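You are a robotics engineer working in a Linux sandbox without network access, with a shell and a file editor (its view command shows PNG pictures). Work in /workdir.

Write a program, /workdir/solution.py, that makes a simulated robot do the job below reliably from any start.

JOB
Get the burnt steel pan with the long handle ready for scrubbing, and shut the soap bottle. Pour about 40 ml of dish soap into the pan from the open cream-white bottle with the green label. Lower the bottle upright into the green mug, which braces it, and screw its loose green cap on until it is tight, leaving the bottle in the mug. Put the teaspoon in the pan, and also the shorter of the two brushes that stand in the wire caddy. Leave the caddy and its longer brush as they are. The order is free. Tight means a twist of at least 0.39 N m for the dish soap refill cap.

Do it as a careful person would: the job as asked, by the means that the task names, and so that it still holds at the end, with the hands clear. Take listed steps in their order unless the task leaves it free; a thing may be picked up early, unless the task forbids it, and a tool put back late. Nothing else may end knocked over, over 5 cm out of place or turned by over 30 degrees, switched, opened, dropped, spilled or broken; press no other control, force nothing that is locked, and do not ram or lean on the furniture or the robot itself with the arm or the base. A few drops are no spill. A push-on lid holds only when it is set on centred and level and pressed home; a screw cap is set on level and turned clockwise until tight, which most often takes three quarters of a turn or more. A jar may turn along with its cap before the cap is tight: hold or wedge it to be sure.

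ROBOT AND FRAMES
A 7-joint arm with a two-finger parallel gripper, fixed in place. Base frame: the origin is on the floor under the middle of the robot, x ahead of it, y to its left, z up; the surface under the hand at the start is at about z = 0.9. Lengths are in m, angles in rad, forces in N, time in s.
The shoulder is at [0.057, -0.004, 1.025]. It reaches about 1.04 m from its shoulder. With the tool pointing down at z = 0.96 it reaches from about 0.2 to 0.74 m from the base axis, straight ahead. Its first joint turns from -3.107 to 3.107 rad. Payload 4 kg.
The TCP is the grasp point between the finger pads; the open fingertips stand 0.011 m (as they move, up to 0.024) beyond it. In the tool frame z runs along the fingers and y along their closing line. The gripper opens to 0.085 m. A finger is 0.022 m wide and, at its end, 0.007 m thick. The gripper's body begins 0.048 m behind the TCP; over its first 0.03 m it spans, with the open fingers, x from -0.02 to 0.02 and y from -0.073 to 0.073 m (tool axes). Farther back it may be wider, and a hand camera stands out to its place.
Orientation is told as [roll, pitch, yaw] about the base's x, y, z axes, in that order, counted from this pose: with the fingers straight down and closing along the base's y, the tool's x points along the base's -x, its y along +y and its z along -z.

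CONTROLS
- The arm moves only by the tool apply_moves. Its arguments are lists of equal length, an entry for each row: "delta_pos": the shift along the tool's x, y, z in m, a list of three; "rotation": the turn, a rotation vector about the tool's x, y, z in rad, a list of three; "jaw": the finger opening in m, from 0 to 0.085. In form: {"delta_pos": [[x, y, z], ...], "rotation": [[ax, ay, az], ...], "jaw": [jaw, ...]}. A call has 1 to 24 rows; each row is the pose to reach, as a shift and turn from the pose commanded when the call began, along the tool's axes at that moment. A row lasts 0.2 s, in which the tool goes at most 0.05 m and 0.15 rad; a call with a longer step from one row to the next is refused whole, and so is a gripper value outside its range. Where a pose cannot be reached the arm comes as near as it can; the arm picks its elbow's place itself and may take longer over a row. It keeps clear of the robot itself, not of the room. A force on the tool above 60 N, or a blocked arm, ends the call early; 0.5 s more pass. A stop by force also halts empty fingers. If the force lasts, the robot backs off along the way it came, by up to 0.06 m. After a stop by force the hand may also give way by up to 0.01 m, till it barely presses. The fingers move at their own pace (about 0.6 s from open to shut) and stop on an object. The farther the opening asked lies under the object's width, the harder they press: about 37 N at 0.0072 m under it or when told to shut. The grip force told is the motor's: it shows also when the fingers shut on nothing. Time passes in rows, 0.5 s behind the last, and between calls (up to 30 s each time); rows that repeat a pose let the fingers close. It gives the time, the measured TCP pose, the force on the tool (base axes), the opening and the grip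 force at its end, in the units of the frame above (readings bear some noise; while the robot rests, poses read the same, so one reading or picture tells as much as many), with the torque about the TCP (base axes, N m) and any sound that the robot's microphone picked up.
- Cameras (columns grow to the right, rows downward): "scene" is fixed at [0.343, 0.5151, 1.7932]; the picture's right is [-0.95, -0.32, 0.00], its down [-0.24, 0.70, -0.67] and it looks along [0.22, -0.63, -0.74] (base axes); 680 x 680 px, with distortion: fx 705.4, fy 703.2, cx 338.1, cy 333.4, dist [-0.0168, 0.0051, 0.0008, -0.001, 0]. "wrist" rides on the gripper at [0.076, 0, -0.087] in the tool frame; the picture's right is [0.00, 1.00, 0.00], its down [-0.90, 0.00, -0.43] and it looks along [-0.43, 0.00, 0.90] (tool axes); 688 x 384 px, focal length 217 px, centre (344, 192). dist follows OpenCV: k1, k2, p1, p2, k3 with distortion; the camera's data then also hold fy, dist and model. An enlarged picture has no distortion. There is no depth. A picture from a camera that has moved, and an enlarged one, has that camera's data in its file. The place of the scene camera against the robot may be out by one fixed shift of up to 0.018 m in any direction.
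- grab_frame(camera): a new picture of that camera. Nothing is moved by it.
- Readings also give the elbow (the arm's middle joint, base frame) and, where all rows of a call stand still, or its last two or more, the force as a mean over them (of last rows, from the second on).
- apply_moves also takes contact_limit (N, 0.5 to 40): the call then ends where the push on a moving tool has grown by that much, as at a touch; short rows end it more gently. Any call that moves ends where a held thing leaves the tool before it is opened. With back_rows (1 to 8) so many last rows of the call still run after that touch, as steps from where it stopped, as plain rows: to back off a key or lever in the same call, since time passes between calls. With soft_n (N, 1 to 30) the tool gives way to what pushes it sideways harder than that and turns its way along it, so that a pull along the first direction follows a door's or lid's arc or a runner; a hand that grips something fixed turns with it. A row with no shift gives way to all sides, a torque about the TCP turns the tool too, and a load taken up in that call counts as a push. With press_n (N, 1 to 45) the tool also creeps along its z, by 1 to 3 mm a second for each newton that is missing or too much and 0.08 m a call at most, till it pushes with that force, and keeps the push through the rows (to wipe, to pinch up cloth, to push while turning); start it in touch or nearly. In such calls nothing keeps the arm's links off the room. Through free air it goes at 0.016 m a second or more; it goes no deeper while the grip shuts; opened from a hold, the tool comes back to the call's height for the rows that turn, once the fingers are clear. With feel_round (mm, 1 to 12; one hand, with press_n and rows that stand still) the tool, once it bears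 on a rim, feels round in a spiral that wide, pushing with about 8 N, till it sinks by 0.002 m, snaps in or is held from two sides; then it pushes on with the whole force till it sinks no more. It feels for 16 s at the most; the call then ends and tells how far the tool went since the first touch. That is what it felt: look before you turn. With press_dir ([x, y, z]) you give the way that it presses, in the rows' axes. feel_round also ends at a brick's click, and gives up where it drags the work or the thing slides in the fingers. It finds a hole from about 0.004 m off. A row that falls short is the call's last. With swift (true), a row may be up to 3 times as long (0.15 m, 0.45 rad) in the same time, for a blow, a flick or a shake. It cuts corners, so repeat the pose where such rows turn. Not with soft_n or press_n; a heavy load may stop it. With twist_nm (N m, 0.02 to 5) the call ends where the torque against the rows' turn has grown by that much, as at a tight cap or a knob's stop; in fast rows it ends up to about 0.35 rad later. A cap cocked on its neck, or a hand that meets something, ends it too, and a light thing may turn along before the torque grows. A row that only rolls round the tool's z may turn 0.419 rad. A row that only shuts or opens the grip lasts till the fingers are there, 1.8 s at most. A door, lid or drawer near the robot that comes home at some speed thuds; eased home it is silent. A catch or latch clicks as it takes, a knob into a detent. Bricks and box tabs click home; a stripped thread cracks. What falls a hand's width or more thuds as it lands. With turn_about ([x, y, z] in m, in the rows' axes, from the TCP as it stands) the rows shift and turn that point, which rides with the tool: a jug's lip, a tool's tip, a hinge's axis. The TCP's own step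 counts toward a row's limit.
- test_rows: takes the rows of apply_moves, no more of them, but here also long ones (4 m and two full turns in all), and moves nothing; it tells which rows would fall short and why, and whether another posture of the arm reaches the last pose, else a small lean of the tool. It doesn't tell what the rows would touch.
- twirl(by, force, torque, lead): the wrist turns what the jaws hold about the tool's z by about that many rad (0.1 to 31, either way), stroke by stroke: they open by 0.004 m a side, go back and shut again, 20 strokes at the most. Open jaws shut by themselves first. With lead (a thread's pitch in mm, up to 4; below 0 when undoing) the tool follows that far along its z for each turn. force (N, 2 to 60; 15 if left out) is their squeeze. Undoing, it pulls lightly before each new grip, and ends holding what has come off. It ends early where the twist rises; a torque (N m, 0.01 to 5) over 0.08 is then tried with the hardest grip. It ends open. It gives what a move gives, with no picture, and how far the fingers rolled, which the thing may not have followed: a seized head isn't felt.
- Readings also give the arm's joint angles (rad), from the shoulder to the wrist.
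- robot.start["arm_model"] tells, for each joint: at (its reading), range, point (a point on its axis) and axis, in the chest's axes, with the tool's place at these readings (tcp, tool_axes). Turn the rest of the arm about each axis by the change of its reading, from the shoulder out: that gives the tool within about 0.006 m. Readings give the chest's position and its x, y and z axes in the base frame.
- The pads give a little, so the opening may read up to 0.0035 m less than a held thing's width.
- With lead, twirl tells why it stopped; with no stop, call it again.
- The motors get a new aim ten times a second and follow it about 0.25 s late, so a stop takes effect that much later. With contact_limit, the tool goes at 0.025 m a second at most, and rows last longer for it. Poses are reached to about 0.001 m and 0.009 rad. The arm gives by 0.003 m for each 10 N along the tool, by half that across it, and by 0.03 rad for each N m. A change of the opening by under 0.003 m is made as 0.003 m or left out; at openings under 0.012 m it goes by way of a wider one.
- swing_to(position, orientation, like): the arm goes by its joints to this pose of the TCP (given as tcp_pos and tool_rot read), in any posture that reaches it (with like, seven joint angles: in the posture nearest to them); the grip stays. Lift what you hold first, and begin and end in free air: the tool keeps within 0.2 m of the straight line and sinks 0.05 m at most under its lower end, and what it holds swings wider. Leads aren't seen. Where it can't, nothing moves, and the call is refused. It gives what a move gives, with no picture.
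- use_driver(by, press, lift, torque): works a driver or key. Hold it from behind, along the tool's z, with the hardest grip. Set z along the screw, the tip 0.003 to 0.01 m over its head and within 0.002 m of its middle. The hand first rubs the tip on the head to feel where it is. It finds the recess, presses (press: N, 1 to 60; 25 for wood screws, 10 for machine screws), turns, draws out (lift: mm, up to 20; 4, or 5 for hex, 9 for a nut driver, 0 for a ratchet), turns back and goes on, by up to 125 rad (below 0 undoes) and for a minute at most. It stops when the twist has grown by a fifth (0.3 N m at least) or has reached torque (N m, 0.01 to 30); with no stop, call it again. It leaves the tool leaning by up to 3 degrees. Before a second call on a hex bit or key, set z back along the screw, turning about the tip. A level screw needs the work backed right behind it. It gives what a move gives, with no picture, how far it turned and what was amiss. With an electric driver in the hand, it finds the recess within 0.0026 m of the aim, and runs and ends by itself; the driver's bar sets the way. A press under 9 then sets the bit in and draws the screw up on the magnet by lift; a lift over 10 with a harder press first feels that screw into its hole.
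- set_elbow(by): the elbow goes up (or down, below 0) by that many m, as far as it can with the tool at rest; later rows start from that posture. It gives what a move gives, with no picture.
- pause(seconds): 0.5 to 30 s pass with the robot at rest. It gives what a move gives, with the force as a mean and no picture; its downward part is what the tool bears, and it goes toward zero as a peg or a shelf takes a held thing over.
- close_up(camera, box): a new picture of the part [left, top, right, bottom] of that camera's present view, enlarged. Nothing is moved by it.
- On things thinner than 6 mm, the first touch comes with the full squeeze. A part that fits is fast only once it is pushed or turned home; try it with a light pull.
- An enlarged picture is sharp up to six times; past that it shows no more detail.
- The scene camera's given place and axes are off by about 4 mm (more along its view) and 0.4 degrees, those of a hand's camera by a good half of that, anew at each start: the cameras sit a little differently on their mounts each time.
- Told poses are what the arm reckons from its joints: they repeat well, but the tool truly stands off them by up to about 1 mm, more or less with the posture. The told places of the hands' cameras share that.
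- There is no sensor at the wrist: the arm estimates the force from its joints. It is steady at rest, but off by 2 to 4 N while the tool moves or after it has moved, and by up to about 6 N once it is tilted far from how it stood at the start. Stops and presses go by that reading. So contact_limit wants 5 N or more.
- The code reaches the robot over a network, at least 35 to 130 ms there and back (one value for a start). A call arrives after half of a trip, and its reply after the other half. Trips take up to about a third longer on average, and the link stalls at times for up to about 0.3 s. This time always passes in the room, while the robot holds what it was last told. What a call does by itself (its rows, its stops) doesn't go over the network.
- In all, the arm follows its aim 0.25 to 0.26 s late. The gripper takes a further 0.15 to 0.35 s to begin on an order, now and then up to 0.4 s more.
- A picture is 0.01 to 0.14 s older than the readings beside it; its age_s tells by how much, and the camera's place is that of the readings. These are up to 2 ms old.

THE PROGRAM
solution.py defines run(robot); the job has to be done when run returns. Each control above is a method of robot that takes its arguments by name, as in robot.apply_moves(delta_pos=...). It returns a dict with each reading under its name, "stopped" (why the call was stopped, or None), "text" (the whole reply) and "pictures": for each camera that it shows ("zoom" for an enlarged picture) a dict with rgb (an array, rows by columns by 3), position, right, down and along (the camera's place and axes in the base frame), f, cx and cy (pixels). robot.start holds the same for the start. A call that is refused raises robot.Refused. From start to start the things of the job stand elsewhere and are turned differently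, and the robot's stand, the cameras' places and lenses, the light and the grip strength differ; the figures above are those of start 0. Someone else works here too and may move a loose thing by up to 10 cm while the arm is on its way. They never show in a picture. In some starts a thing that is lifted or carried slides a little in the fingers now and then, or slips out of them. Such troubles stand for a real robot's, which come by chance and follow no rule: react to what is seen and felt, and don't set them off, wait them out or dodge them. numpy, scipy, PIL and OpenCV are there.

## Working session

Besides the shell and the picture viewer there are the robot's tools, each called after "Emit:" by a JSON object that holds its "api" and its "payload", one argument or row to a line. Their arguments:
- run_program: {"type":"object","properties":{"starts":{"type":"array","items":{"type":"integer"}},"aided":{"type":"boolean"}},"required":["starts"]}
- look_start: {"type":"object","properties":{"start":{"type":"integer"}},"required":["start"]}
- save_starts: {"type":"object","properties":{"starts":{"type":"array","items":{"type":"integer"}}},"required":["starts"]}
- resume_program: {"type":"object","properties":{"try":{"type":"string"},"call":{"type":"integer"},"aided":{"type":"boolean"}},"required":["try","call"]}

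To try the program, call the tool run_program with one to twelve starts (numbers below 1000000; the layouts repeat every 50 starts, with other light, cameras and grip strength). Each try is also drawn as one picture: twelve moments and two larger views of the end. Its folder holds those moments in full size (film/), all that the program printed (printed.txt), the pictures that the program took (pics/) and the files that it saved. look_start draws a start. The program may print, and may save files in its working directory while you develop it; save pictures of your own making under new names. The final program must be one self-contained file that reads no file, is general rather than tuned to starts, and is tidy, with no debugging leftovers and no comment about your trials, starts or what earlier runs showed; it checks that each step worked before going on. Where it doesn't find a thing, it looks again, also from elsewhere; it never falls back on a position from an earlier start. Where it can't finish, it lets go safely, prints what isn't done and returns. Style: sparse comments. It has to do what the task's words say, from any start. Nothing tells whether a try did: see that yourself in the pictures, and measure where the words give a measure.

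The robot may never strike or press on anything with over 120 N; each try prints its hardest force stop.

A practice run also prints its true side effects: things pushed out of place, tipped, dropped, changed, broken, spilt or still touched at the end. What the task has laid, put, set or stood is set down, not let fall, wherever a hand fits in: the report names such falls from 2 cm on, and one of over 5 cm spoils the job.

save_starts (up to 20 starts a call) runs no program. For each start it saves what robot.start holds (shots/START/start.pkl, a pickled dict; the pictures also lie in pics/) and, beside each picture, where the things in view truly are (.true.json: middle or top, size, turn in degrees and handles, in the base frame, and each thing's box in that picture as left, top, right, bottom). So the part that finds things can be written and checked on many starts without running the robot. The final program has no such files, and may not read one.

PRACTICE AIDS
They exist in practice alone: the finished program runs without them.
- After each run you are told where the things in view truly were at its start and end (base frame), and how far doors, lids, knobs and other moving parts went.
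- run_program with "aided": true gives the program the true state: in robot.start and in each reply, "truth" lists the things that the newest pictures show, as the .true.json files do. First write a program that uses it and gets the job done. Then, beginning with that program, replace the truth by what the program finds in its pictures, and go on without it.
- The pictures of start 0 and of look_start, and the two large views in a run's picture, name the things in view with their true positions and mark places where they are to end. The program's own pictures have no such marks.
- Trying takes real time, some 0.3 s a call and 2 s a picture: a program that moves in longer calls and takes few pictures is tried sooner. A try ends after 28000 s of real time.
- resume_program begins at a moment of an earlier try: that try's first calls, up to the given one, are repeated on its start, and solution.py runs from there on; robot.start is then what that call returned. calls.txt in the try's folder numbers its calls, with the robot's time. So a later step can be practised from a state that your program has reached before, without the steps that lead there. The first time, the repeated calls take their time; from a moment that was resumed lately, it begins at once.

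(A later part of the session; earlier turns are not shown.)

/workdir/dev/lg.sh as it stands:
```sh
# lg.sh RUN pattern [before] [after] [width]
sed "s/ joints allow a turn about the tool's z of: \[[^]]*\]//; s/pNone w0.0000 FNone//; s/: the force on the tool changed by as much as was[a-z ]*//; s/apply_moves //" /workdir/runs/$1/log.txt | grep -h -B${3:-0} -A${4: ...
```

Emit:
{"api": "run_program", "payload": {
  "starts": [111,112,113,115,116,118,119,120,121,123,124,135],
  "aided": true
}}

```text
start 111: the program ran to its end; ended at 508 s after 276 calls; force stops 0; side effects: none; picture: runs/032_start111/film.png
truly, at the start (base frame, m): dish soap refill bottle middle [0.625, -0.017, 0.995], turned -92.0 degrees; burnt milk pan middle [0.813, -0.075, 0.949], turned 90.0 degrees; used mug middle [0.288, -0.035, 0.947], turned 130.0 degrees; used teaspoon middle [0.661, -0.159, 0.907], turned -119.0 degrees; coconut fibre pot brush middle [0.813, 0.235, 1.004], turned 130.0 degrees; dish soap refill cap middle [0.53, -0.05, 0.909], turned -90.0 degrees
truly, at the end (base frame, m): dish soap refill bottle middle [0.301, -0.05, 1.002], turned -117.0 degrees; burnt milk pan middle [0.813, -0.075, 0.949], turned 90.0 degrees; used mug middle [0.29, -0.036, 0.947], turned 127.0 degrees; used teaspoon middle [0.634, -0.22, 0.907], turned -117.0 degrees; coconut fibre pot brush middle [0.824, -0.144, 0.957], turned 123.0 degrees; soap pump middle [0.841, 0.127, 1.051], slid to -0.0 (shut 0.0, open 0.011); pump collar middle [0.848, 0.127, 0.985], turned -91.0 degrees; soap dispenser middle [0.848, 0.127, 0.98], turned -91.0 degrees; wire hanging clip middle [0.797, 0.168, 0.935], turned -90.0 degrees; clip jaw middle [0.773, 0.167, 0.924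], turned to -0.0 degrees (shut -20.0, open 24.0); wooden dish brush middle [0.861, 0.241, 1.03], turned 145.0 degrees; wire sink caddy middle [0.855, 0.184, 0.958], turned -90.0 degrees; greasy dinner plate middle [0.625, -0.42, 0.912], turned -90.0 degrees; used teacup middle [0.85, -0.515, 0.931], turned -60.0 degrees; striped knitted scrubber middle [0.779, 0.17, 0.86], its own corners [[0.776, 0.213, 0.813], [0.777, 0.138, 0.805], [0.785, 0.127, 0.906], [0.778, 0.201, 0.915]], 15% lying open
truly, parts that move: soap pump slides from 0 (shut) to 11 (open) mm: -0 at the start, -0 to -0 on the way, -0 at the end; clip jaw turns from -20 (shut) to 24 (open) degrees: -0 at the start, -0 to -0 on the way, -0 at the end; tap lever turns from 0 (shut) to 18 (open) degrees: 0 at the start, 0 to 0 on the way, 0 at the end; cutlery unit drawer slides from 0 (shut) to 565 (open) mm: 0 at the start, 0 to 0 on the way, 0 at the end; tap spout turns from 0 (shut) to 55 (open) degrees: 0 at the start, 0 to 0 on the way, 0 at the end; tap heat hub turns from 0 (shut) to 70 (open) degrees: -0 at the start, -0 to -0 on the way, -0 at the end
standing 293.9 0.0
dose -1 103 3.7 33 295.1 259.6 True
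dose -1 38 4.7 3 260.2 253.8 True
hollow 0.27 None
cap on [-1.2  0.  -9.5] [-0.2 -0.  26.8]
twists [ 0.02 -0.07  0.05 -0.01 -0.12 -0.22 -0.03] 10
twists [0.24 0.49 0.55 0.54 0.71 0.6  0.47] 18
JUMP 154 spoon/take_rod:spoon/close_in:spoon/feel/go spoon [0.661, -0.159, 0.907] [0.634, -0.22, 0.907] 0
TROUBLE spoon the spoon was not where the hand went for it 
TROUBLE spoon the spoon was not where the hand went for it 
TROUBLE spoon the spoon was not where the hand went for it 
TROUBLE spoon the spoon was not where the hand went for it 
TROUBLE spoon the spoon was not where the hand went for it 
TROUBLE spoon the spoon was not where the hand went for it 
Not done: putting the teaspoon in the pan (the spoon was not where the hand went for it).

start 112: the program ran to its end; ended at 355 s after 201 calls; force stops 0; side effects: none; picture: runs/032_start112/film.png
truly, at the start (base frame, m): dish soap refill bottle middle [0.645, -0.191, 0.995], turned 89.0 degrees; burnt milk pan middle [0.82, -0.161, 0.949], turned 112.0 degrees; used mug middle [0.306, -0.428, 0.947], turned 178.0 degrees; used teaspoon middle [0.517, -0.228, 0.907], turned -153.0 degrees; coconut fibre pot brush middle [0.813, 0.185, 1.004], turned 130.0 degrees; dish soap refill cap middle [0.53, -0.1, 0.909], turned -90.0 degrees
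truly, at the end (base frame, m): dish soap refill bottle middle [0.324, -0.428, 1.002], turned 16.0 degrees; burnt milk pan middle [0.82, -0.161, 0.949], turned 113.0 degrees; used mug middle [0.307, -0.427, 0.947], turned 175.0 degrees; used teaspoon middle [0.857, -0.257, 0.947], turned 164.0 degrees; coconut fibre pot brush middle [0.858, -0.226, 0.957], turned 115.0 degrees; soap pump middle [0.841, 0.077, 1.051], slid to -0.0 (shut 0.0, open 0.011); pump collar middle [0.848, 0.077, 0.985], turned -91.0 degrees; soap dispenser middle [0.848, 0.077, 0.98], turned -91.0 degrees; greasy dinner plate middle [0.625, -0.47, 0.912], turned -90.0 degrees; clip jaw middle [0.773, 0.117, 0.924], turned to -0.0 degrees (shut -20.0, open 24.0); wire hanging clip middle [0.797, 0.117, 0.935], turned -90.0 degrees; wire sink caddy middle [0.855, 0.134, 0.958], turned -90.0 degrees; wooden dish brush middle [0.861, 0.191, 1.03], turned 146.0 degrees; used teacup middle [0.85, -0.565, 0.931], turned -60.0 degrees; striped knitted scrubber middle [0.779, 0.12, 0.86], its own corners [[0.776, 0.163, 0.813], [0.777, 0.088, 0.805], [0.785, 0.077, 0.906], [0.778, 0.151, 0.915]], 14% lying open
truly, parts that move: tap spout turns from 0 (shut) to 55 (open) degrees: 0 at the start, 0 to 0 on the way, 0 at the end; cutlery unit drawer slides from 0 (shut) to 565 (open) mm: 0 at the start, 0 to 0 on the way, 0 at the end; soap pump slides from 0 (shut) to 11 (open) mm: -0 at the start, -0 to -0 on the way, -0 at the end; clip jaw turns from -20 (shut) to 24 (open) degrees: -0 at the start, -0 to -0 on the way, -0 at the end; tap lever turns from 0 (shut) to 18 (open) degrees: 0 at the start, 0 to 0 on the way, 0 at the end; tap heat hub turns from 0 (shut) to 70 (open) degrees: -0 at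 the start, -0 to -0 on the way, -0 at the end
standing 297.0 0.0
dose -1 93 4.7 30 295.1 261.5 True
dose -1 43 4.7 5 260.8 253.8 True
hollow 0.29 None
cap on [ 0.1 -0.1 -9.5] [ 0.6 -0.  26. ]
twists [ 0.01 -0.05 -0.02 -0.03  0.15  0.06 -0.04] 10
twists [0.59 0.41 0.45 0.53 0.64 0.54 0.6 ] 19

start 113: the program ran to its end; ended at 570 s after 355 calls; force stops 0; side effects: none; picture: runs/032_start113/film.png
truly, at the start (base frame, m): dish soap refill bottle middle [0.627, -0.081, 0.995], turned 97.0 degrees; burnt milk pan middle [0.763, -0.125, 0.949], turned 90.0 degrees; used mug middle [0.247, -0.252, 0.947], turned -161.0 degrees; used teaspoon middle [0.514, -0.242, 0.907], turned 144.0 degrees; coconut fibre pot brush middle [0.763, 0.185, 1.004], turned 130.0 degrees; dish soap refill cap middle [0.48, -0.1, 0.909], turned -90.0 degrees
truly, at the end (base frame, m): dish soap refill bottle middle [0.254, -0.247, 1.002], turned 45.0 degrees; burnt milk pan middle [0.763, -0.125, 0.949], turned 90.0 degrees; used mug middle [0.237, -0.25, 0.947], turned -171.0 degrees; used teaspoon middle [0.772, -0.227, 0.947], turned 165.0 degrees; coconut fibre pot brush middle [0.773, -0.196, 0.957], turned 116.0 degrees; soap pump middle [0.791, 0.076, 1.051], slid to -0.0 (shut 0.0, open 0.011); pump collar middle [0.798, 0.076, 0.985], turned -91.0 degrees; soap dispenser middle [0.798, 0.076, 0.98], turned -91.0 degrees; wire hanging clip middle [0.747, 0.117, 0.935], turned -90.0 degrees; clip jaw middle [0.723, 0.116, 0.924], turned to -0.0 degrees (shut -20.0, open 24.0); greasy dinner plate middle [0.575, -0.47, 0.912], turned -90.0 degrees; wire sink caddy middle [0.805, 0.133, 0.958], turned -90.0 degrees; wooden dish brush middle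 [0.811, 0.19, 1.03], turned 146.0 degrees; striped knitted scrubber middle [0.729, 0.12, 0.86], its own corners [[0.726, 0.163, 0.813], [0.727, 0.087, 0.805], [0.735, 0.076, 0.906], [0.728, 0.151, 0.915]], 15% lying open; used teacup middle [0.8, -0.565, 0.931], turned -60.0 degrees
truly, parts that move: tap spout turns from 0 (shut) to 55 (open) degrees: 0 at the start, 0 to 0 on the way, 0 at the end; soap pump slides from 0 (shut) to 11 (open) mm: -0 at the start, -0 to -0 on the way, -0 at the end; cutlery unit drawer slides from 0 (shut) to 565 (open) mm: 0 at the start, 0 to 0 on the way, 0 at the end; clip jaw turns from -20 (shut) to 24 (open) degrees: -0 at the start, -0 to -0 on the way, -0 at the end; tap lever turns from 0 (shut) to 18 (open) degrees: 0 at the start, 0 to 0 on the way, 0 at the end; tap heat hub turns from 0 (shut) to 70 (open) degrees: -0 at the start, -0 to -0 on the way, -0 at the end
standing 297.0 0.0
TROUBLE soap the bottle did not come up with the hand stopped in row 5: the held thing left the tool; the commande
standing 294.5 2.5
dose 1 106 2.9 31 284.3 253.2 False
TROUBLE soap the mug was not found 
TROUBLE soap the mug was not found 
TROUBLE soap the mug was not found 
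standing 256.4 40.7
hollow 0.28 None
cap on [  0.2   0.4 -12.2] [-1.3  0.  25.5]
twists [0.   0.02 0.1  0.13 0.19 0.16 0.15] 10
twists [0.4  0.67 0.49 0.49 0.44 0.35 0.48] 19

start 115: the program ran to its end; ended at 489 s after 295 calls; force stops 0; side effects: none; picture: runs/032_start115/film.png
truly, at the start (base frame, m): dish soap refill bottle middle [0.632, -0.119, 0.995], turned 166.0 degrees; burnt milk pan middle [0.813, -0.125, 0.949], turned 90.0 degrees; used mug middle [0.382, -0.156, 0.947], turned -61.0 degrees; used teaspoon middle [0.562, -0.221, 0.907], turned 32.0 degrees; coconut fibre pot brush middle [0.813, 0.185, 1.004], turned 130.0 degrees; dish soap refill cap middle [0.53, -0.1, 0.909], turned -90.0 degrees
truly, at the end (base frame, m): dish soap refill bottle middle [0.378, -0.139, 1.002], turned 96.0 degrees; burnt milk pan middle [0.813, -0.125, 0.949], turned 90.0 degrees; used mug middle [0.382, -0.157, 0.947], turned -76.0 degrees; used teaspoon middle [0.821, -0.227, 0.947], turned 165.0 degrees; coconut fibre pot brush middle [0.823, -0.197, 0.957], turned 114.0 degrees; soap pump middle [0.84, 0.077, 1.051], slid to -0.0 (shut 0.0, open 0.011); pump collar middle [0.848, 0.077, 0.985], turned -91.0 degrees; soap dispenser middle [0.847, 0.077, 0.98], turned -91.0 degrees; wire hanging clip middle [0.796, 0.117, 0.935], turned -90.0 degrees; clip jaw middle [0.772, 0.116, 0.923], turned to -0.0 degrees (shut -20.0, open 24.0); wooden dish brush middle [0.858, 0.191, 1.03], turned 146.0 degrees; greasy dinner plate middle [0.625, -0.47, 0.912], turned -90.0 degrees; wire sink caddy middle [0.854, 0.134, 0.958], turned -89.0 degrees; dish soap refill cap middle [0.378, -0.139, 1.092], turned -86.0 degrees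; striped knitted scrubber middle [0.779, 0.12, 0.859], its own corners [[0.776, 0.163, 0.813], [0.778, 0.087, 0.805], [0.785, 0.077, 0.906], [0.777, 0.151, 0.914]], 13% lying open; used teacup middle [0.85, -0.565, 0.931], turned -60.0 degrees
truly, parts that move: tap spout turns from 0 (shut) to 55 (open) degrees: 0 at the start, 0 to 0 on the way, 0 at the end; cutlery unit drawer slides from 0 (shut) to 565 (open) mm: 0 at the start, 0 to 0 on the way, 0 at the end; soap pump slides from 0 (shut) to 11 (open) mm: -0 at the start, -0 to -0 on the way, -0 at the end; clip jaw turns from -20 (shut) to 24 (open) degrees: -0 at the start, -0 to -0 on the way, -0 at the end; tap lever turns from 0 (shut) to 18 (open) degrees: 0 at the start, 0 to 0 on the way, 0 at the end; tap heat hub turns from 0 (shut) to 70 (open) degrees: -0 at the start, -0 to -0 on the way, -0 at the end
standing 293.2 0.0
dose 1 99 4.3 33 295.8 256.4 False
TROUBLE soap the dose is not measured out 
standing 255.1 38.1
hollow 0.29 None
cap on [-0.5 -0.3 -9.5] [ 0.1 -0.  26.9]
twists [0.13] 1
twists [ 0.04 -0.04 -0.09  0.17  0.01 -0.06  0.11] 11
twists [ 0.17  0.01 -0.06  0.11  0.09  0.09  0.01] 14
twists [-0.06  0.11  0.09  0.09  0.01  0.05  0.09] 16
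TROUBLE cap the cap was not felt to get tight 
twists [0.01 0.19 0.15 0.27] 4
twists [0.01 0.19 0.15 0.27 0.22 0.22] 6
twists [0.15 0.27 0.22 0.22 0.21 0.21 0.35] 9
twists [0.6  0.6  0.42 0.5  0.56 0.51 0.53] 16

start 116: the program ran to its end; ended at 443 s after 287 calls; force stops 0; side effects: none; picture: runs/032_start116/film.png
truly, at the start (base frame, m): dish soap refill bottle middle [0.511, -0.147, 0.995], turned -17.0 degrees; burnt milk pan middle [0.759, -0.116, 0.949], turned 88.0 degrees; used mug middle [0.266, -0.214, 0.947], turned -129.0 degrees; used teaspoon middle [0.604, -0.083, 0.907], turned 105.0 degrees; coconut fibre pot brush middle [0.762, 0.235, 1.004], turned 130.0 degrees; dish soap refill cap middle [0.48, -0.05, 0.909], turned -90.0 degrees; greasy dinner plate middle [0.575, -0.42, 0.912], turned -90.0 degrees
truly, at the end (base frame, m): dish soap refill bottle middle [0.277, -0.2, 1.002], turned -43.0 degrees; burnt milk pan middle [0.759, -0.116, 0.949], turned 88.0 degrees; used mug middle [0.265, -0.213, 0.947], turned -132.0 degrees; used teaspoon middle [0.764, -0.218, 0.947], turned 164.0 degrees; coconut fibre pot brush middle [0.766, -0.187, 0.957], turned 117.0 degrees; soap pump middle [0.791, 0.127, 1.051], slid to -0.0 (shut 0.0, open 0.011); pump collar middle [0.798, 0.126, 0.985], turned -91.0 degrees; soap dispenser middle [0.798, 0.126, 0.98], turned -91.0 degrees; greasy dinner plate middle [0.575, -0.42, 0.912], turned -90.0 degrees; used teacup middle [0.8, -0.515, 0.931], turned -60.0 degrees; wire hanging clip middle [0.747, 0.167, 0.935], turned -90.0 degrees; clip jaw middle [0.723, 0.166, 0.924], turned to -0.0 degrees (shut -20.0, open 24.0); wire sink caddy middle [0.805, 0.184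, 0.958], turned -90.0 degrees; dish soap refill cap middle [0.277, -0.2, 1.092], turned -79.0 degrees; wooden dish brush middle [0.81, 0.24, 1.03], turned 145.0 degrees; striped knitted scrubber middle [0.729, 0.17, 0.86], its own corners [[0.726, 0.213, 0.813], [0.727, 0.138, 0.805], [0.735, 0.127, 0.906], [0.728, 0.201, 0.915]], 14% lying open
truly, parts that move: tap spout turns from 0 (shut) to 55 (open) degrees: 0 at the start, 0 to 0 on the way, 0 at the end; cutlery unit drawer slides from 0 (shut) to 565 (open) mm: 0 at the start, 0 to 0 on the way, 0 at the end; soap pump slides from 0 (shut) to 11 (open) mm: -0 at the start, -0 to -0 on the way, -0 at the end; clip jaw turns from -20 (shut) to 24 (open) degrees: -0 at the start, -0 to -0 on the way, -0 at the end; tap lever turns from 0 (shut) to 18 (open) degrees: 0 at the start, 0 to 0 on the way, 0 at the end; tap heat hub turns from 0 (shut) to 70 (open) degrees: -0 at the start, -0 to -0 on the way, -0 at the end
standing 297.7 0.0
dose -1 104 3.5 33 300.2 265.9 True
dose -1 42 4.7 4 267.8 258.9 True
TROUBLE soap the mug has been moved 
standing 261.5 36.2
dose -1 44 3.5 4 261.5 253.8 True
hollow 0.29 None
cap on [-0.7  0.9 -9.7] [ 0.2 -0.  27.8]
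twists [0.12 0.03 0.06 0.08 0.08 0.01 0.09] 10
twists [0.41 0.54 0.6  0.52 0.62 0.51 0.59] 18

start 118: the program ran to its end; ended at 408 s after 232 calls; force stops 0; side effects: none; picture: runs/032_start118/film.png
truly, at the start (base frame, m): dish soap refill bottle middle [0.586, -0.16, 0.995], turned 98.0 degrees; burnt milk pan middle [0.763, -0.125, 0.949], turned 90.0 degrees; used mug middle [0.274, -0.112, 0.947], turned 162.0 degrees; used teaspoon middle [0.503, -0.265, 0.907], turned 24.0 degrees; coconut fibre pot brush middle [0.763, 0.185, 1.004], turned 130.0 degrees; dish soap refill cap middle [0.48, -0.1, 0.909], turned -90.0 degrees
truly, at the end (base frame, m): dish soap refill bottle middle [0.29, -0.119, 1.002], turned 63.0 degrees; burnt milk pan middle [0.763, -0.125, 0.949], turned 90.0 degrees; used mug middle [0.273, -0.112, 0.947], turned 159.0 degrees; used teaspoon middle [0.768, -0.225, 0.946], turned 162.0 degrees; coconut fibre pot brush middle [0.773, -0.196, 0.957], turned 116.0 degrees; soap pump middle [0.791, 0.078, 1.051], slid to -0.0 (shut 0.0, open 0.011); pump collar middle [0.798, 0.077, 0.985], turned -91.0 degrees; soap dispenser middle [0.798, 0.077, 0.98], turned -91.0 degrees; wire hanging clip middle [0.746, 0.118, 0.935], turned -90.0 degrees; clip jaw middle [0.722, 0.117, 0.924], turned to -0.0 degrees (shut -20.0, open 24.0); greasy dinner plate middle [0.575, -0.47, 0.912], turned -90.0 degrees; wire sink caddy middle [0.805, 0.135, 0.958], turned -90.0 degrees; striped knitted scrubber middle [0.729, 0.12, 0.86], its own corners [[0.726, 0.164, 0.813], [0.728, 0.088, 0.805], [0.735, 0.077, 0.906], [0.727, 0.152, 0.914]], 13% lying open; used teacup middle [0.8, -0.565, 0.931], turned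 -60.0 degrees; dish soap refill cap middle [0.29, -0.119, 1.092], turned -57.0 degrees
truly, parts that move: tap spout turns from 0 (shut) to 55 (open) degrees: 0 at the start, 0 to 0 on the way, 0 at the end; cutlery unit drawer slides from 0 (shut) to 565 (open) mm: 0 at the start, 0 to 0 on the way, 0 at the end; soap pump slides from 0 (shut) to 11 (open) mm: -0 at the start, -0 to -0 on the way, -0 at the end; clip jaw turns from -20 (shut) to 24 (open) degrees: -0 at the start, -0 to -0 on the way, -0 at the end; tap lever turns from 0 (shut) to 18 (open) degrees: 0 at the start, 0 to 0 on the way, 0 at the end; tap heat hub turns from 0 (shut) to 70 (open) degrees: -0 at the start, -0 to -0 on the way, -0 at the end
standing 297.0 0.0
dose -1 99 4.3 33 297.7 265.9 True
dose -1 50 4.7 7 267.2 257.6 True
hollow 0.29 None
cap on [ 0.   0.1 -9.6] [ 0.8  0.  27.1]
twists [ 0.11  0.07 -0.01  0.15  0.05  0.07  0.13] 10
twists [0.44 0.61 0.68 0.54 0.36 0.45 0.39] 18
JUMP 161 spoon/take_rod:spoon/close_in:spoon/feel/go spoon [0.503, -0.265, 0.907] [0.437, -0.274, 0.916] 52
JUMP 163 spoon/take_rod:spoon/go spoon [0.437, -0.274, 0.916] [0.43, -0.267, 0.907] 13
TROUBLE spoon the spoon was not where the hand went for it

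start 119: the program ran to its end; ended at 564 s after 337 calls; force stops 0; side effects: none; picture: runs/032_start119/film.png
truly, at the start (base frame, m): dish soap refill bottle middle [0.781, -0.037, 0.995], turned -9.0 degrees; burnt milk pan middle [0.816, -0.251, 0.949], turned -92.0 degrees; used mug middle [0.337, -0.251, 0.947], turned -145.0 degrees; used teaspoon middle [0.515, -0.18, 0.907], turned -144.0 degrees; coconut fibre pot brush middle [0.763, 0.235, 1.004], turned 130.0 degrees; dish soap refill cap middle [0.48, -0.05, 0.909], turned -90.0 degrees
truly, at the end (base frame, m): dish soap refill bottle middle [0.353, -0.241, 1.002], turned -36.0 degrees; burnt milk pan middle [0.817, -0.25, 0.949], turned -91.0 degrees; used mug middle [0.338, -0.251, 0.947], turned -149.0 degrees; used teaspoon middle [0.827, -0.193, 0.942], turned -177.0 degrees; coconut fibre pot brush middle [0.84, -0.18, 0.985], turned 23.0 degrees; soap pump middle [0.791, 0.127, 1.051], slid to -0.0 (shut 0.0, open 0.011); pump collar middle [0.798, 0.127, 0.985], turned -91.0 degrees; soap dispenser middle [0.798, 0.127, 0.98], turned -91.0 degrees; used teacup middle [0.8, -0.515, 0.931], turned -60.0 degrees; wire hanging clip middle [0.747, 0.167, 0.935], turned -90.0 degrees; greasy dinner plate middle [0.575, -0.42, 0.912], turned -90.0 degrees; clip jaw middle [0.723, 0.166, 0.924], turned to -0.0 degrees (shut -20.0, open 24.0); wire sink caddy middle [0.805, 0.184, 0.958], turned -90.0 degrees; wooden dish brush middle [0.81, 0.241, 1.03], turned 145.0 degrees
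truly, parts that move: tap spout turns from 0 (shut) to 55 (open) degrees: 0 at the start, 0 to 0 on the way, 0 at the end; cutlery unit drawer slides from 0 (shut) to 565 (open) mm: 0 at the start, 0 to 0 on the way, 0 at the end; soap pump slides from 0 (shut) to 11 (open) mm: -0 at the start, -0 to -0 on the way, -0 at the end; clip jaw turns from -20 (shut) to 24 (open) degrees: -0 at the start, -0 to -0 on the way, -0 at the end; tap lever turns from 0 (shut) to 18 (open) degrees: 0 at the start, 0 to 0 on the way, 0 at the end; tap heat hub turns from 0 (shut) to 70 (open) degrees: -0 at the start, -0 to -0 on the way, -0 at the end
standing 296.4 0.0
dose -1 103 3.5 32 297.0 262.7 True
dose -1 47 4.1 5 264.6 268.4 False
TROUBLE soap the dose is not measured out 
standing 262.1 34.3
dose -1 47 4.1 5 263.4 253.8 True
hollow 0.31 None
cap on [-0.2  0.8 -9.6] [-0.5 -0.  26.7]
twists [ 0.06  0.12  0.12  0.2   0.1   0.04 -0.05] 10
twists [0.59 0.61 0.54 0.59 0.59 0.47 0.3 ] 18
TROUBLE brush the brush does not go down into the pan 
JUMP 289 let_go/put_down/release/grip brush [0.481, -0.043, 0.927] [0.491, -0.048, 0.932] 116

start 120: the program ran to its end; ended at 369 s after 216 calls; force stops 0; side effects: none; picture: runs/032_start120/film.png
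truly, at the start (base frame, m): dish soap refill bottle middle [0.545, -0.13, 0.995], turned 170.0 degrees; burnt milk pan middle [0.763, -0.075, 0.949], turned 90.0 degrees; used mug middle [0.366, -0.097, 0.947], turned -46.0 degrees; used teaspoon middle [0.416, -0.249, 0.907], turned 1.0 degrees; coconut fibre pot brush middle [0.763, 0.235, 1.004], turned 130.0 degrees; dish soap refill cap middle [0.48, -0.05, 0.909], turned -90.0 degrees; tap spout middle [0.673, 0.418, 1.193], turned to 0.0 degrees (shut 0.0, open 55.0)
truly, at the end (base frame, m): dish soap refill bottle middle [0.354, -0.084, 1.002], turned 143.0 degrees; burnt milk pan middle [0.763, -0.075, 0.949], turned 90.0 degrees; used mug middle [0.366, -0.098, 0.947], turned -49.0 degrees; used teaspoon middle [0.765, -0.174, 0.944], turned 171.0 degrees; coconut fibre pot brush middle [0.773, -0.145, 0.957], turned 122.0 degrees; soap pump middle [0.791, 0.127, 1.051], slid to -0.0 (shut 0.0, open 0.011); pump collar middle [0.798, 0.127, 0.985], turned -91.0 degrees; soap dispenser middle [0.798, 0.127, 0.98], turned -91.0 degrees; dish soap refill cap middle [0.354, -0.084, 1.092], turned -45.0 degrees; wire hanging clip middle [0.747, 0.168, 0.935], turned -90.0 degrees; clip jaw middle [0.723, 0.167, 0.924], turned to -0.0 degrees (shut -20.0, open 24.0); greasy dinner plate middle [0.575, -0.42, 0.912], turned -90.0 degrees; wire sink caddy middle [0.805, 0.185, 0.958], turned -90.0 degrees; striped knitted scrubber middle [0.729, 0.17, 0.86], its own corners [[0.726, 0.213, 0.813], [0.728, 0.138, 0.805], [0.735, 0.127, 0.906], [0.727, 0.201, 0.915]], 14% lying open; used teacup middle [0.8, -0.515, 0.931], turned -60.0 degrees
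truly, parts that move: tap spout turns from 0 (shut) to 55 (open) degrees: 0 at the start, 0 to 0 on the way, 0 at the end; clip jaw turns from -20 (shut) to 24 (open) degrees: -0 at the start, -0 to -0 on the way, -0 at the end; soap pump slides from 0 (shut) to 11 (open) mm: -0 at the start, -0 to -0 on the way, -0 at the end; tap lever turns from 0 (shut) to 18 (open) degrees: 0 at the start, 0 to 0 on the way, 0 at the end; tap heat hub turns from 0 (shut) to 70 (open) degrees: -0 at the start, -0 to -0 on the way, -0 at the end
standing 292.0 0.0
dose -1 108 3.1 33 292.6 254.5 True
hollow 0.3 None
cap on [-0.6 -0.3 -9.6] [-0.2  0.  24.4]
twists [0.08 0.13 0.54 0.34 0.22 0.19 0.11] 13
twists [0.59 0.62 0.83 0.58 0.82 0.88 0.61] 21

start 121: the program ran to its end; ended at 468 s after 295 calls; force stops 0; side effects: none; picture: runs/032_start121/film.png
truly, at the start (base frame, m): dish soap refill bottle middle [0.587, -0.08, 0.995], turned 134.0 degrees; burnt milk pan middle [0.776, -0.163, 0.949], turned 109.0 degrees; used mug middle [0.219, -0.243, 0.947], turned -101.0 degrees; used teaspoon middle [0.511, -0.196, 0.907], turned -178.0 degrees; coconut fibre pot brush middle [0.763, 0.185, 1.004], turned 130.0 degrees; dish soap refill cap middle [0.48, -0.1, 0.909], turned -90.0 degrees; soap pump middle [0.791, 0.076, 1.051], slid to -0.0 (shut 0.0, open 0.011)
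truly, at the end (base frame, m): dish soap refill bottle middle [0.223, -0.226, 1.002], turned 70.0 degrees; burnt milk pan middle [0.776, -0.163, 0.949], turned 109.0 degrees; used mug middle [0.219, -0.243, 0.947], turned -105.0 degrees; used teaspoon middle [0.806, -0.261, 0.947], turned 162.0 degrees; coconut fibre pot brush middle [0.811, -0.23, 0.957], turned 113.0 degrees; soap pump middle [0.791, 0.077, 1.051], slid to -0.0 (shut 0.0, open 0.011); pump collar middle [0.798, 0.077, 0.985], turned -91.0 degrees; soap dispenser middle [0.798, 0.077, 0.98], turned -91.0 degrees; greasy dinner plate middle [0.575, -0.47, 0.912], turned -90.0 degrees; used teacup middle [0.8, -0.565, 0.931], turned -60.0 degrees; wire hanging clip middle [0.747, 0.118, 0.935], turned -90.0 degrees; wire sink caddy middle [0.805, 0.135, 0.958], turned -90.0 degrees; wooden dish brush middle [0.81, 0.191, 1.03], turned 145.0 degrees
truly, parts that move: soap pump slides from 0 (shut) to 11 (open) mm: -0 at the start, -0 to -0 on the way, -0 at the end; tap spout turns from 0 (shut) to 55 (open) degrees: 0 at the start, 0 to 0 on the way, 0 at the end; cutlery unit drawer slides from 0 (shut) to 565 (open) mm: 0 at the start, 0 to 0 on the way, 0 at the end; clip jaw turns from -20 (shut) to 24 (open) degrees: -0 at the start, -0 to -0 on the way, -0 at the end; tap lever turns from 0 (shut) to 18 (open) degrees: 0 at the start, 0 to 0 on the way, 0 at the end; tap heat hub turns from 0 (shut) to 70 (open) degrees: -0 at the start, -0 to -0 on the way, -0 at the end
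standing 295.1 0.0
dose 1 105 3.3 32 295.1 241.8 False
TROUBLE soap the dose is not measured out 
standing 265.3 29.9
dose 1 55 4.7 9 264.6 252.6 True
hollow 0.31 None
cap on [ 0.2 -0.1 -9.8] [ 0.2 -0.  27.6]
twists [0.21 0.13 0.2  0.09 0.11 0.2  0.18] 10
twists [0.64 0.66 0.52 0.69 0.56 0.49 0.51] 18

start 123: the program ran to its end; ended at 378 s after 236 calls; force stops 0; side effects: none; picture: runs/032_start123/film.png
truly, at the start (base frame, m): dish soap refill bottle middle [0.569, -0.123, 0.995], turned -95.0 degrees; burnt milk pan middle [0.763, -0.175, 0.949], turned 90.0 degrees; used mug middle [0.269, -0.226, 0.947], turned -104.0 degrees; used teaspoon middle [0.598, -0.298, 0.907], turned -128.0 degrees; coconut fibre pot brush middle [0.763, 0.135, 1.004], turned 130.0 degrees; dish soap refill cap middle [0.48, -0.15, 0.909], turned -90.0 degrees; soap pump middle [0.791, 0.026, 1.051], slid to -0.0 (shut 0.0, open 0.011); tap spout middle [0.673, 0.318, 1.193], turned to 0.0 degrees (shut 0.0, open 55.0)
truly, at the end (base frame, m): dish soap refill bottle middle [0.272, -0.209, 1.002], turned -151.0 degrees; burnt milk pan middle [0.763, -0.175, 0.949], turned 90.0 degrees; used mug middle [0.267, -0.226, 0.947], turned -107.0 degrees; used teaspoon middle [0.764, -0.274, 0.945], turned 161.0 degrees; coconut fibre pot brush middle [0.774, -0.247, 0.957], turned 111.0 degrees; soap pump middle [0.791, 0.028, 1.051], slid to -0.0 (shut 0.0, open 0.011); pump collar middle [0.798, 0.028, 0.985], turned -91.0 degrees; soap dispenser middle [0.798, 0.028, 0.98], turned -91.0 degrees; wire hanging clip middle [0.746, 0.068, 0.935], turned -90.0 degrees; clip jaw middle [0.722, 0.067, 0.924], turned to -0.0 degrees (shut -20.0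, open 24.0); wire sink caddy middle [0.805, 0.085, 0.958], turned -90.0 degrees; greasy dinner plate middle [0.575, -0.52, 0.912], turned -90.0 degrees; wooden dish brush middle [0.81, 0.142, 1.03], turned 145.0 degrees; striped knitted scrubber middle [0.729, 0.071, 0.86], its own corners [[0.726, 0.114, 0.813], [0.727, 0.038, 0.805], [0.735, 0.028, 0.906], [0.727, 0.102, 0.914]], 13% lying open; used teacup middle [0.8, -0.615, 0.931], turned -60.0 degrees; dish soap refill cap middle [0.272, -0.209, 1.092], turned -70.0 degrees
truly, parts that move: soap pump slides from 0 (shut) to 11 (open) mm: -0 at the start, -0 to -0 on the way, -0 at the end; tap spout turns from 0 (shut) to 55 (open) degrees: 0 at the start, 0 to 0 on the way, 0 at the end; cutlery unit drawer slides from 0 (shut) to 565 (open) mm: 0 at the start, 0 to 0 on the way, 0 at the end; clip jaw turns from -20 (shut) to 24 (open) degrees: -0 at the start, -0 to -0 on the way, -0 at the end; tap lever turns from 0 (shut) to 18 (open) degrees: 0 at the start, 0 to 0 on the way, 0 at the end; tap heat hub turns from 0 (shut) to 70 (open) degrees: -0 at the start, -0 to -0 on the way, -0 at the end
standing 296.4 0.0
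dose -1 106 3.3 33 296.4 263.4 True
dose -1 58 2.5 6 264.0 255.7 True
hollow 0.26 None
cap on [ 0.2  0.2 -9.3] [ 0.8  0.  26.5]
twists [0.18 0.28 0.13 0.15 0.24 0.2  0.2 ] 13
twists [0.73 0.59 0.63 0.68 0.63 0.79 0.75] 21

start 124: the program ran to its end; ended at 520 s after 312 calls; force stops 0; side effects: none; picture: runs/032_start124/film.png
truly, at the start (base frame, m): dish soap refill bottle middle [0.576, -0.082, 0.995], turned 20.0 degrees; burnt milk pan middle [0.763, -0.125, 0.949], turned 90.0 degrees; used mug middle [0.292, -0.247, 0.947], turned -129.0 degrees; used teaspoon middle [0.541, -0.223, 0.907], turned -13.0 degrees; coconut fibre pot brush middle [0.763, 0.185, 1.004], turned 130.0 degrees; dish soap refill cap middle [0.48, -0.1, 0.909], turned -90.0 degrees; tap spout middle [0.673, 0.368, 1.193], turned to 0.0 degrees (shut 0.0, open 55.0); soap pump middle [0.791, 0.076, 1.051], slid to -0.0 (shut 0.0, open 0.011)
truly, at the end (base frame, m): dish soap refill bottle middle [0.301, -0.234, 1.002], turned -173.0 degrees; burnt milk pan middle [0.763, -0.125, 0.949], turned 90.0 degrees; used mug middle [0.289, -0.247, 0.947], turned -135.0 degrees; used teaspoon middle [0.767, -0.225, 0.945], turned 165.0 degrees; coconut fibre pot brush middle [0.773, -0.196, 0.957], turned 115.0 degrees; soap pump middle [0.791, 0.076, 1.051], slid to -0.0 (shut 0.0, open 0.011); pump collar middle [0.798, 0.076, 0.985], turned -91.0 degrees; soap dispenser middle [0.798, 0.076, 0.98], turned -91.0 degrees; wire hanging clip middle [0.747, 0.117, 0.935], turned -90.0 degrees; clip jaw middle [0.723, 0.116, 0.924], turned to -0.0 degrees (shut -20.0, open 24.0); greasy dinner plate middle [0.575, -0.47, 0.912], turned -90.0 degrees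; wire sink caddy middle [0.805, 0.133, 0.958], turned -90.0 degrees; striped knitted scrubber middle [0.729, 0.12, 0.86], its own corners [[0.726, 0.163, 0.813], [0.727, 0.087, 0.805], [0.735, 0.076, 0.906], [0.728, 0.151, 0.915]], 15% lying open; dish soap refill cap middle [0.301, -0.234, 1.092], turned -102.0 degrees; used teacup middle [0.8, -0.565, 0.931], turned -60.0 degrees
truly, parts that move: tap spout turns from 0 (shut) to 55 (open) degrees: 0 at the start, 0 to 0 on the way, 0 at the end; soap pump slides from 0 (shut) to 11 (open) mm: -0 at the start, -0 to -0 on the way, -0 at the end; cutlery unit drawer slides from 0 (shut) to 565 (open) mm: 0 at the start, 0 to 0 on the way, 0 at the end; clip jaw turns from -20 (shut) to 24 (open) degrees: -0 at the start, -0 to -0 on the way, -0 at the end; tap lever turns from 0 (shut) to 18 (open) degrees: 0 at the start, 0 to 0 on the way, 0 at the end; tap heat hub turns from 0 (shut) to 70 (open) degrees: -0 at the start, -0 to -0 on the way, -0 at the end
standing 293.9 0.0
dose -1 104 3.5 33 294.5 256.4 True
TROUBLE soap the mug has been moved 
standing 262.7 31.1
dose -1 56 3.7 8 257.6 258.9 False
TROUBLE soap the dose is not measured out 
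standing 257.0 36.9
dose -1 45 2.9 3 253.2 244.9 True
hollow 0.28 None
cap on [-0.  -0.2 -9.6] [-0.3 -0.  26.7]
twists [-0.11 -0.09 -0.06 -0.01  0.05 -0.06 -0.04] 10
twists [0.17 0.06 0.13 0.28 0.23 0.09 0.12] 18
twists [0.38 0.4  0.5  0.51 0.45 0.59 0.51] 25

start 135: the program ran to its end; ended at 381 s after 223 calls; force stops 0; side effects: none; picture: runs/032_start135/film.png
truly, at the start (base frame, m): dish soap refill bottle middle [0.354, -0.56, 0.995], turned -60.0 degrees; burnt milk pan middle [0.443, -0.705, 0.949], turned -136.0 degrees; used mug middle [0.009, -0.439, 0.947], turned -25.0 degrees; used teaspoon middle [0.243, -0.629, 0.907], turned 60.0 degrees; coconut fibre pot brush middle [0.67, -0.479, 1.004], turned 85.0 degrees; dish soap refill cap middle [0.269, -0.481, 0.909], turned -135.0 degrees; tap spout middle [0.736, -0.286, 1.193], turned to 0.0 degrees (shut 0.0, open 55.0)
truly, at the end (base frame, m): dish soap refill bottle middle [-0.006, -0.432, 1.002], turned -120.0 degrees; burnt milk pan middle [0.444, -0.704, 0.949], turned -135.0 degrees; used mug middle [0.009, -0.441, 0.947], turned -29.0 degrees; used teaspoon middle [0.492, -0.677, 0.945], turned 134.0 degrees; coconut fibre pot brush middle [0.517, -0.644, 0.961], turned 128.0 degrees; soap pump middle [0.614, -0.576, 1.051], slid to -0.0 (shut 0.0, open 0.011); pump collar middle [0.618, -0.581, 0.985], turned -136.0 degrees; soap dispenser middle [0.618, -0.581, 0.98], turned -136.0 degrees; wooden dish brush middle [0.708, -0.509, 1.03], turned 101.0 degrees; wire hanging clip middle [0.611, -0.516, 0.935], turned -135.0 degrees; clip jaw middle [0.593, -0.499, 0.924], turned to -0.0 degrees (shut -20.0, open 24.0); wire sink caddy middle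 [0.664, -0.545, 0.958], turned -135.0 degrees; striped knitted scrubber middle [0.6, -0.501, 0.86], its own corners [[0.629, -0.469, 0.813], [0.576, -0.523, 0.805], [0.574, -0.536, 0.906], [0.621, -0.478, 0.915]], 14% lying open; tap lever middle [0.751, -0.425, 1.033], turned to 0.0 degrees (shut 0.0, open 18.0); wooden chopping board middle [0.807, -0.51, 1.093], turned -135.0 degrees; tap heat hub middle [0.76, -0.4, 0.997], turned to -0.0 degrees (shut 0.0, open 70.0)
truly, parts that move: tap spout turns from 0 (shut) to 55 (open) degrees: 0 at the start, 0 to 0 on the way, 0 at the end; cutlery unit drawer slides from 0 (shut) to 565 (open) mm: 0 at the start, 0 to 0 on the way, 0 at the end; soap pump slides from 0 (shut) to 11 (open) mm: -0 at the start, -0 to -0 on the way, -0 at the end; clip jaw turns from -20 (shut) to 24 (open) degrees: -0 at the start, -0 to -0 on the way, -0 at the end; tap lever turns from 0 (shut) to 18 (open) degrees: 0 at the start, 0 to 0 on the way, 0 at the end; tap heat hub turns from 0 (shut) to 70 (open) degrees: -0 at the start, -0 to -0 on the way, -0 at the end
standing 294.5 0.0
dose 1 97 4.5 32 293.2 265.3 True
dose 1 59 4.5 10 265.9 253.8 True
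hollow 0.36 None
cap on [ 0.8  0.1 -9.5] [ 0.9  0.  26.7]
twists [ 0.24  0.11  0.01  0.16  0.09 -0.03  0.06] 10
twists [0.44 0.5  0.42 0.63 0.64 0.49 0.52] 18
```

```bash
cd /workdir/dev && echo 111; bash lg.sh 032_start111 "STEP spoon" 0 14 170 | sed -n 16,32p; echo 115;  bash lg.sh 032_start115 "rub_round\|capped\|twist " 0 0 200 | sed 's/cap\/rub_round//' | head -32
```

```text
111
  STEP spoon 159
160 299.9 spoon/stowed:spoon/pan_floor/find:pan/confirm:pan/hover:pan/travel/move p[0.7857, -0.1461, 1.1259] w0.0851 F[-2.4, 0.8, 0.8]   
161 0.0 close_up spoon/stowed:spoon/pan_floor/find:pan/confirm:pan/check:pan/glance:pan/close_up    
  score 0.96
  measure pan (array([ 0.81052834, -0.15035172,  0.9       ]), 1.5184364492350668)
162 0.0 close_up spoon/stowed:spoon/pan_floor/glance:pan/close_up    
163 302.2 spoon/take_rod:spoon/find:spoon/confirm:spoon/hover:spoon/travel/move p[0.6016, -0.1794, 1.13] w0.0851 F[0.0, 0.7, 0.4]   
164 0.0 close_up spoon/take_rod:spoon/find:spoon/confirm:spoon/check:spoon/glance:spoon/close_up    
  score 0.57
  measure spoon (array([ 0.63552834, -0.21935172,  0.9       ]), np.float64(10.550515328305723))
165 305.8 spoon/take_rod:spoon/find:spoon/confirm:spoon/hover:spoon/travel/move p[0.592, -0.2033, 1.1291] w0.0851 F[-1.0, 1.7, 0.3]   
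166 0.0 close_up spoon/take_rod:spoon/find:spoon/confirm:spoon/check:spoon/glance:spoon/close_up    
  score 0.58
  measure spoon (array([ 0.63552834, -0.21835172,  0.9       ]), np.float64(10.576695267085638))
167 310.6 spoon/take_rod:spoon/grip p[0.592, -0.2031, 1.1294] w0.0260 F[-1.0, 1.7, 0.6]   
  STEP spoon 175
176 332.3 spoon/stowed:spoon/pan_floor/find:pan/confirm:pan/hover:pan/travel/move p[0.7866, -0.146, 1.1253] w0.0851 F[-1.2, 0.3, -0.7]   
115
  capped 1.0 0.99 [ 0.3716 -0.1406]
127 223.8 /grip p[0.3723, -0.1406, 1.1728] w0.0236 F[0.6, -0.4, -1.4]   
128 224.6 /settle/go p[0.3721, -0.1404, 1.1339] w0.0236 F[1.2, -0.2, 0.3]   
129 226.6 /feel/go p[0.3715, -0.1407, 1.1267] w0.0236 F[0.7, -1.5, 1.7] stopped in row 7[0.373, -0.141, 1.002] y173 t0 cap[0.373, -0.141, 1.094] y-176 t0
130 229.3  p[0.3722, -0.141, 1.1257] w0.0244 F[-2.4, 1.5, 45.8]   cap[0.374, -0.141, 1.094] y-176 t0
131 231.9  p[0.3724, -0.1408, 1.1265] w0.0211 F[-0.4, -1.4, 5.2] stopped in row 4: the held thing left the tool; the commanded pose is   bottle[0.373, -0.141, 1.002] y172 t0 cap[0.373, -0
  twist [0.25 0.13 0.13] [-0.4 -1.4  5.2] [ 0.8 -0.2 23.5]
  capped 1.0 0.96 [ 0.3726 -0.141 ]
136 237.9 /grip p[0.3721, -0.1405, 1.1731] w0.0244 F[0.9, 0.8, 0.7]   
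137 238.7 /settle/go p[0.3717, -0.1403, 1.1343] w0.0244 F[0.8, -1.1, 1.0]   
138 239.5 /settle/go p[0.3729, -0.1414, 1.134] w0.0244 F[1.4, -0.7, 0.3]   
139 241.6 /feel/go p[0.3732, -0.1413, 1.1265] w0.0244 F[0.3, -1.5, 1.5] stopped in row 7
140 244.3  p[0.3728, -0.1411, 1.1254] w0.0252 F[-5.8, 3.6, 43.4]   bottle[0.375, -0.142, 1.002] y172 t1 mug[0.382, -0.157, 0.947] y-61 t0 cap[0.377, -0.143, 1.094] y168 t1
141 245.7  p[0.3726, -0.1399, 1.1248] w0.0256 F[-4.0, 3.1, 46.7]   bottle[0.374, -0.141, 1.002] y172 t1 cap[0.375, -0.142, 1.094] y152 t0
  twist [0.26 0.58 0.03] [-4.   3.1 46.7] [ 0.   1.1 21.8]
142 247.1  p[0.3731, -0.1401, 1.1245] w0.0256 F[-3.9, 4.2, 51.1]   bottle[0.374, -0.142, 1.002] y172 t1 cap[0.375, -0.142, 1.094] y136 t0
  twist [0.5  0.25 0.07] [-3.9  4.2 51.1] [ 0.5  0.9 21.5]
143 248.4  p[0.3739, -0.14, 1.1243] w0.0260 F[-4.2, 4.4, 53.6]   bottle[0.375, -0.142, 1.002] y172 t1 cap[0.375, -0.143, 1.093] y120 t0
  twist [0.54 0.03 0.1 ] [-4.2  4.4 53.6] [ 1.3  1.  21.3]
144 249.8  p[0.3744, -0.14, 1.1241] w0.0260 F[-2.2, 6.5, 51.2]   bottle[0.374, -0.142, 1.002] y171 t1 cap[0.375, -0.143, 1.093] y104 t0
  twist [0.5  0.08 0.04] [-2.2  6.5 51.2] [ 1.8  1.  21.1]
145 251.2  p[0.3747, -0.1397, 1.1239] w0.0260 F[0.5, 6.4, 55.5]   bottle[0.374, -0.142, 1.002] y171 t0 cap[0.374, -0.143, 1.093] y87 t0
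  twist [ 0.45  0.19 -0.04] [ 0.5  6.4 55.5] [ 2.1  1.3 20.9]
146 252.6  p[0.3749, -0.1405, 1.1235] w0.0260 F[1.0, 4.9, 54.6]   mug[0.382, -0.157, 0.947] y-62 t0 cap[0.374, -0.143, 1.093] y72 t0
  twist [ 0.56 -0.17 -0.09] [ 1.   4.9 54.6] [ 2.3  0.5 20.5]
147 254.0  p[0.3752, -0.1409, 1.1233] w0.0260 F[5.1, 5.2, 52.4]   bottle[0.373, -0.142, 1.002] y171 t0 cap[0.373, -0.143, 1.093] y56 t0
  twist [ 0.48 -0.1   0.17] [ 5.1  5.2 52.4] [ 2.6  0.1 20.3]
148 255.4  p[0.3755, -0.1416, 1.1232] w0.0260 F[3.0, 4.1, 54.7]   mug[0.382, -0.158, 0.947] y-62 t0 cap[0.373, -0.143, 1.092] y40 t0
  twist [ 0.46 -0.34  0.01] [ 3.   4.1 54.7] [ 2.9 -0.6 20.2]
149 256.8  p[0.3751, -0.1421, 1.1232] w0.0260 F[5.2, 1.8, 53.9]   cap[0.372, -0.143, 1.092] y24 t0
  twist [ 0.36 -0.37 -0.06] [ 5.2  1.8 53.9] [ 2.5 -1.1 20.2]
150 258.2  p[0.3741, -0.1425, 1.1229] w0.0260 F[6.1, 0.4, 54.3]   bottle[0.372, -0.142, 1.002] y171 t0 mug[0.381, -0.158, 0.947] y-62 t0 cap[0.372, -0.142, 1.092] y8 t0
```

```bash
cd /workdir/dev && for r in 116 124 119; do echo == $r; grep "^  moved\|^  laid" ../runs/032_start$r/log.txt; done; echo 113; bash lg.sh 032_start113 "TROUBLE soap the mug was not" 60 0 170 | grep -v "travel\|sweep" | head -40
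```

```text
== 116
  moved pan 0.75 0.75 [0. 0. 0.]
  moved pan 0.65 0.65 [0.003 0.003 0.   ]
  moved mug 0.26 0.45 [-0.018  0.     0.   ]
  moved pan 0.68 0.68 [0. 0. 0.]
  moved mug 0.28 0.41 [ 0.027 -0.015  0.   ]
  moved pan 0.52 0.52 [0. 0. 0.]
  laid [-0.0001  0.0001  0.0012] False 0.0073
  moved pan 0.67 0.67 [0.    0.003 0.   ]
  moved pan 0.5 0.5 [0.003 0.    0.   ]
  laid [ 0.0001 -0.0006  0.0011] False 0.0165
  moved pan 0.5 0.5 [0.    0.003 0.   ]
== 124
  moved pan 0.7 0.7 [0. 0. 0.]
  moved mug 0.0 0.36 [ 0.    -0.054  0.   ]
  moved pan 0.59 0.59 [0. 0. 0.]
  moved mug 0.87 0.87 [0.003 0.    0.   ]
  moved pan 0.61 0.61 [0. 0. 0.]
  moved mug 0.87 0.87 [0.003 0.    0.   ]
  moved pan 0.29 0.32 [0.012 0.015 0.   ]
  laid [0.     0.0004 0.0017] False 0.0072
  moved pan 0.66 0.66 [ 0.003 -0.003  0.   ]
  moved pan 0.29 0.29 [ 0.    -0.003  0.   ]
  laid [ 0.0004 -0.0002  0.0035] False 0.0163
  moved pan 0.43 0.44 [0.03  0.018 0.   ]
== 119
  moved pan 0.59 0.59 [0. 0. 0.]
  moved pan 0.59 0.59 [0. 0. 0.]
  moved mug 0.87 0.87 [0.    0.003 0.   ]
  moved pan 0.59 0.59 [0. 0. 0.]
  moved mug 0.87 0.87 [0.003 0.003 0.   ]
  moved pan 0.37 0.47 [0.006 0.024 0.   ]
  laid [ 0.0002 -0.0003  0.0016] False 0.007
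  moved pan 0.6 0.63 [0.006 0.015 0.   ]
  moved pan 0.33 0.34 [0.021 0.024 0.   ]
  laid [ 0.     -0.0003  0.002 ] False 0.0163
  moved pan 0.31 0.49 [0.03 0.   0.  ]
  moved pan 0.31 0.31 [-0.003  0.018  0.   ]
  laid [0.0003 0.0001 0.0019] False 0.0163
  moved pan 0.31 0.51 [0.03 0.   0.  ]
  moved pan 0.29 0.29 [0.    0.006 0.   ]
  laid [ 0.0001 -0.001   0.0005] False 0.0163
  moved pan 0.36 0.56 [0.03  0.003 0.   ]
  moved pan 0.31 0.32 [-0.003  0.018  0.   ]
  laid [ 0.0004 -0.0003  0.0025] False 0.0163
  moved pan 0.42 0.62 [0.03 0.   0.  ]
  moved pan 0.32 0.32 [0.    0.006 0.   ]
  laid [-0.0001  0.      0.0177] True 0.0163
  moved pan 0.4 0.4 [0.003 0.003 0.   ]
113
  moved pan 0.63 0.63 [0.003 0.    0.   ]
82 155.1 soap/pour/tip/carry:pan/move p[0.7408, -0.2764, 1.0414] w0.0640 F[1.0, -0.2, -2.4]   bottle[0.731, -0.299, 1.031] y11 t66
83 157.0 soap/pour/tip/move p[0.7413, -0.2788, 1.0577] w0.0640 F[1.0, 0.7, -3.9]   bottle[0.731, -0.302, 1.054] y-5 t80
84 157.7 soap/pour/tip p[0.7406, -0.2767, 1.064] w0.0640 F[0.9, 0.0, -3.8]   bottle[0.73, -0.3, 1.063] y-11 t86
85 161.3 soap/pour/tip p[0.7428, -0.2729, 1.0509] w0.0640 F[2.9, -0.3, -4.4]   bottle[0.728, -0.297, 1.033] y21 t57
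86 164.1 soap/pour/tip p[0.7549, -0.2282, 1.1442] w0.0640 F[0.8, -0.5, -3.8]   bottle[0.747, -0.225, 1.109] y35 t3
87 165.6 pause soap/pour/tip/wait p[0.7549, -0.2285, 1.1435] w0.0640 F[0.6, -0.3, -3.9]   bottle[0.747, -0.226, 1.108] y35 t3
88 0.0 close_up soap/pour/regard_bottle/held_mouth/close_up    
  held [-11.    1.4  -2.9]
  dose 1 106 2.9 31 284.3 253.2 False
89 170.1 soap/stand_in_mug/carry:mug/move p[0.3444, -0.2436, 1.1542] w0.0640 F[1.4, -0.1, -4.7]   bottle[0.333, -0.247, 1.121] y67 t1
90 0.0 close_up soap/stand_in_mug/carry:mug/moved:mug/close_up    
91 0.0 grab_frame soap/stand_in_mug/carry:mug/moved:mug/frame    bottle[0.333, -0.246, 1.121] y67 t1
  moved mug 0.87 0.87 [-0.003  0.003  0.   ]
92 171.7 soap/stand_in_mug/carry:mug/move p[0.2702, -0.2435, 1.1552] w0.0640 F[1.0, -0.3, -4.2]   bottle[0.259, -0.247, 1.122] y70 t2
93 0.0 close_up soap/stand_in_mug/regard_bottle/held_mouth/close_up    
  held [-0.4 -0.5 -2.1]
94 172.7 soap/stand_in_mug/settle/go p[0.2716, -0.2444, 1.1323] w0.0640 F[1.5, 0.3, -3.7]   bottle[0.26, -0.248, 1.099] y70 t2
95 177.7 soap/stand_in_mug/feel/go p[0.2717, -0.2446, 1.0359] w0.0640 F[0.8, 0.5, -4.7] stopped in row 22[0.26, -0.249, 1.003] y70 t2 mug[0.24, -0.256, 0.948] y-159 t0
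  foot [ 0.2647 -0.2472  0.9071]
96 179.0 soap/release/grip p[0.2715, -0.2448, 1.036] w0.0853 F[0.0, 0.2, -2.5]   
97 180.5 soap/release/go p[0.2202, -0.2619, 1.0946] w0.0853 F[2.1, -0.5, -1.7]   bottle[0.257, -0.25, 1.002] y70 t0 mug[0.24, -0.256, 0.947] y-159 t0
98 0.0 close_up soap/bottle_in_mug/close_up    
99 0.0 grab_frame soap/bottle_in_mug/frame    
  in mug [0.02  nan]
100 181.9 soap/rise/go p[0.2196, -0.2615, 1.1604] w0.0853 F[0.5, -0.3, -1.6]   
104 0.0 close_up soap/find:mug/confirm:mug/check:mug/glance:mug/close_up    
  score 0.35
  measure mug None
105 193.8 pause soap/find:mug/wait p[0.234, -0.2102, 1.1182] w0.0853 F[1.2, -1.0, -1.0]   
106 0.0 grab_frame soap/find:mug/frame    
  locate mug (array([ 0.15420438, -0.27638496,  0.9       ]), np.float64(0.0), np.float64(0.26040705277095955))
108 0.0 close_up soap/find:mug/confirm:mug/check:mug/glance:mug/close_up    
  score 0.17
  measure mug None
  locate mug None
  locate mug None
  TROUBLE soap the mug was not found 
128 228.8 pause let_go/wait p[0.3498, 0.0781, 1.2798] w0.0853 F[2.0, -0.8, -0.8]   
  STEP soap 128
```

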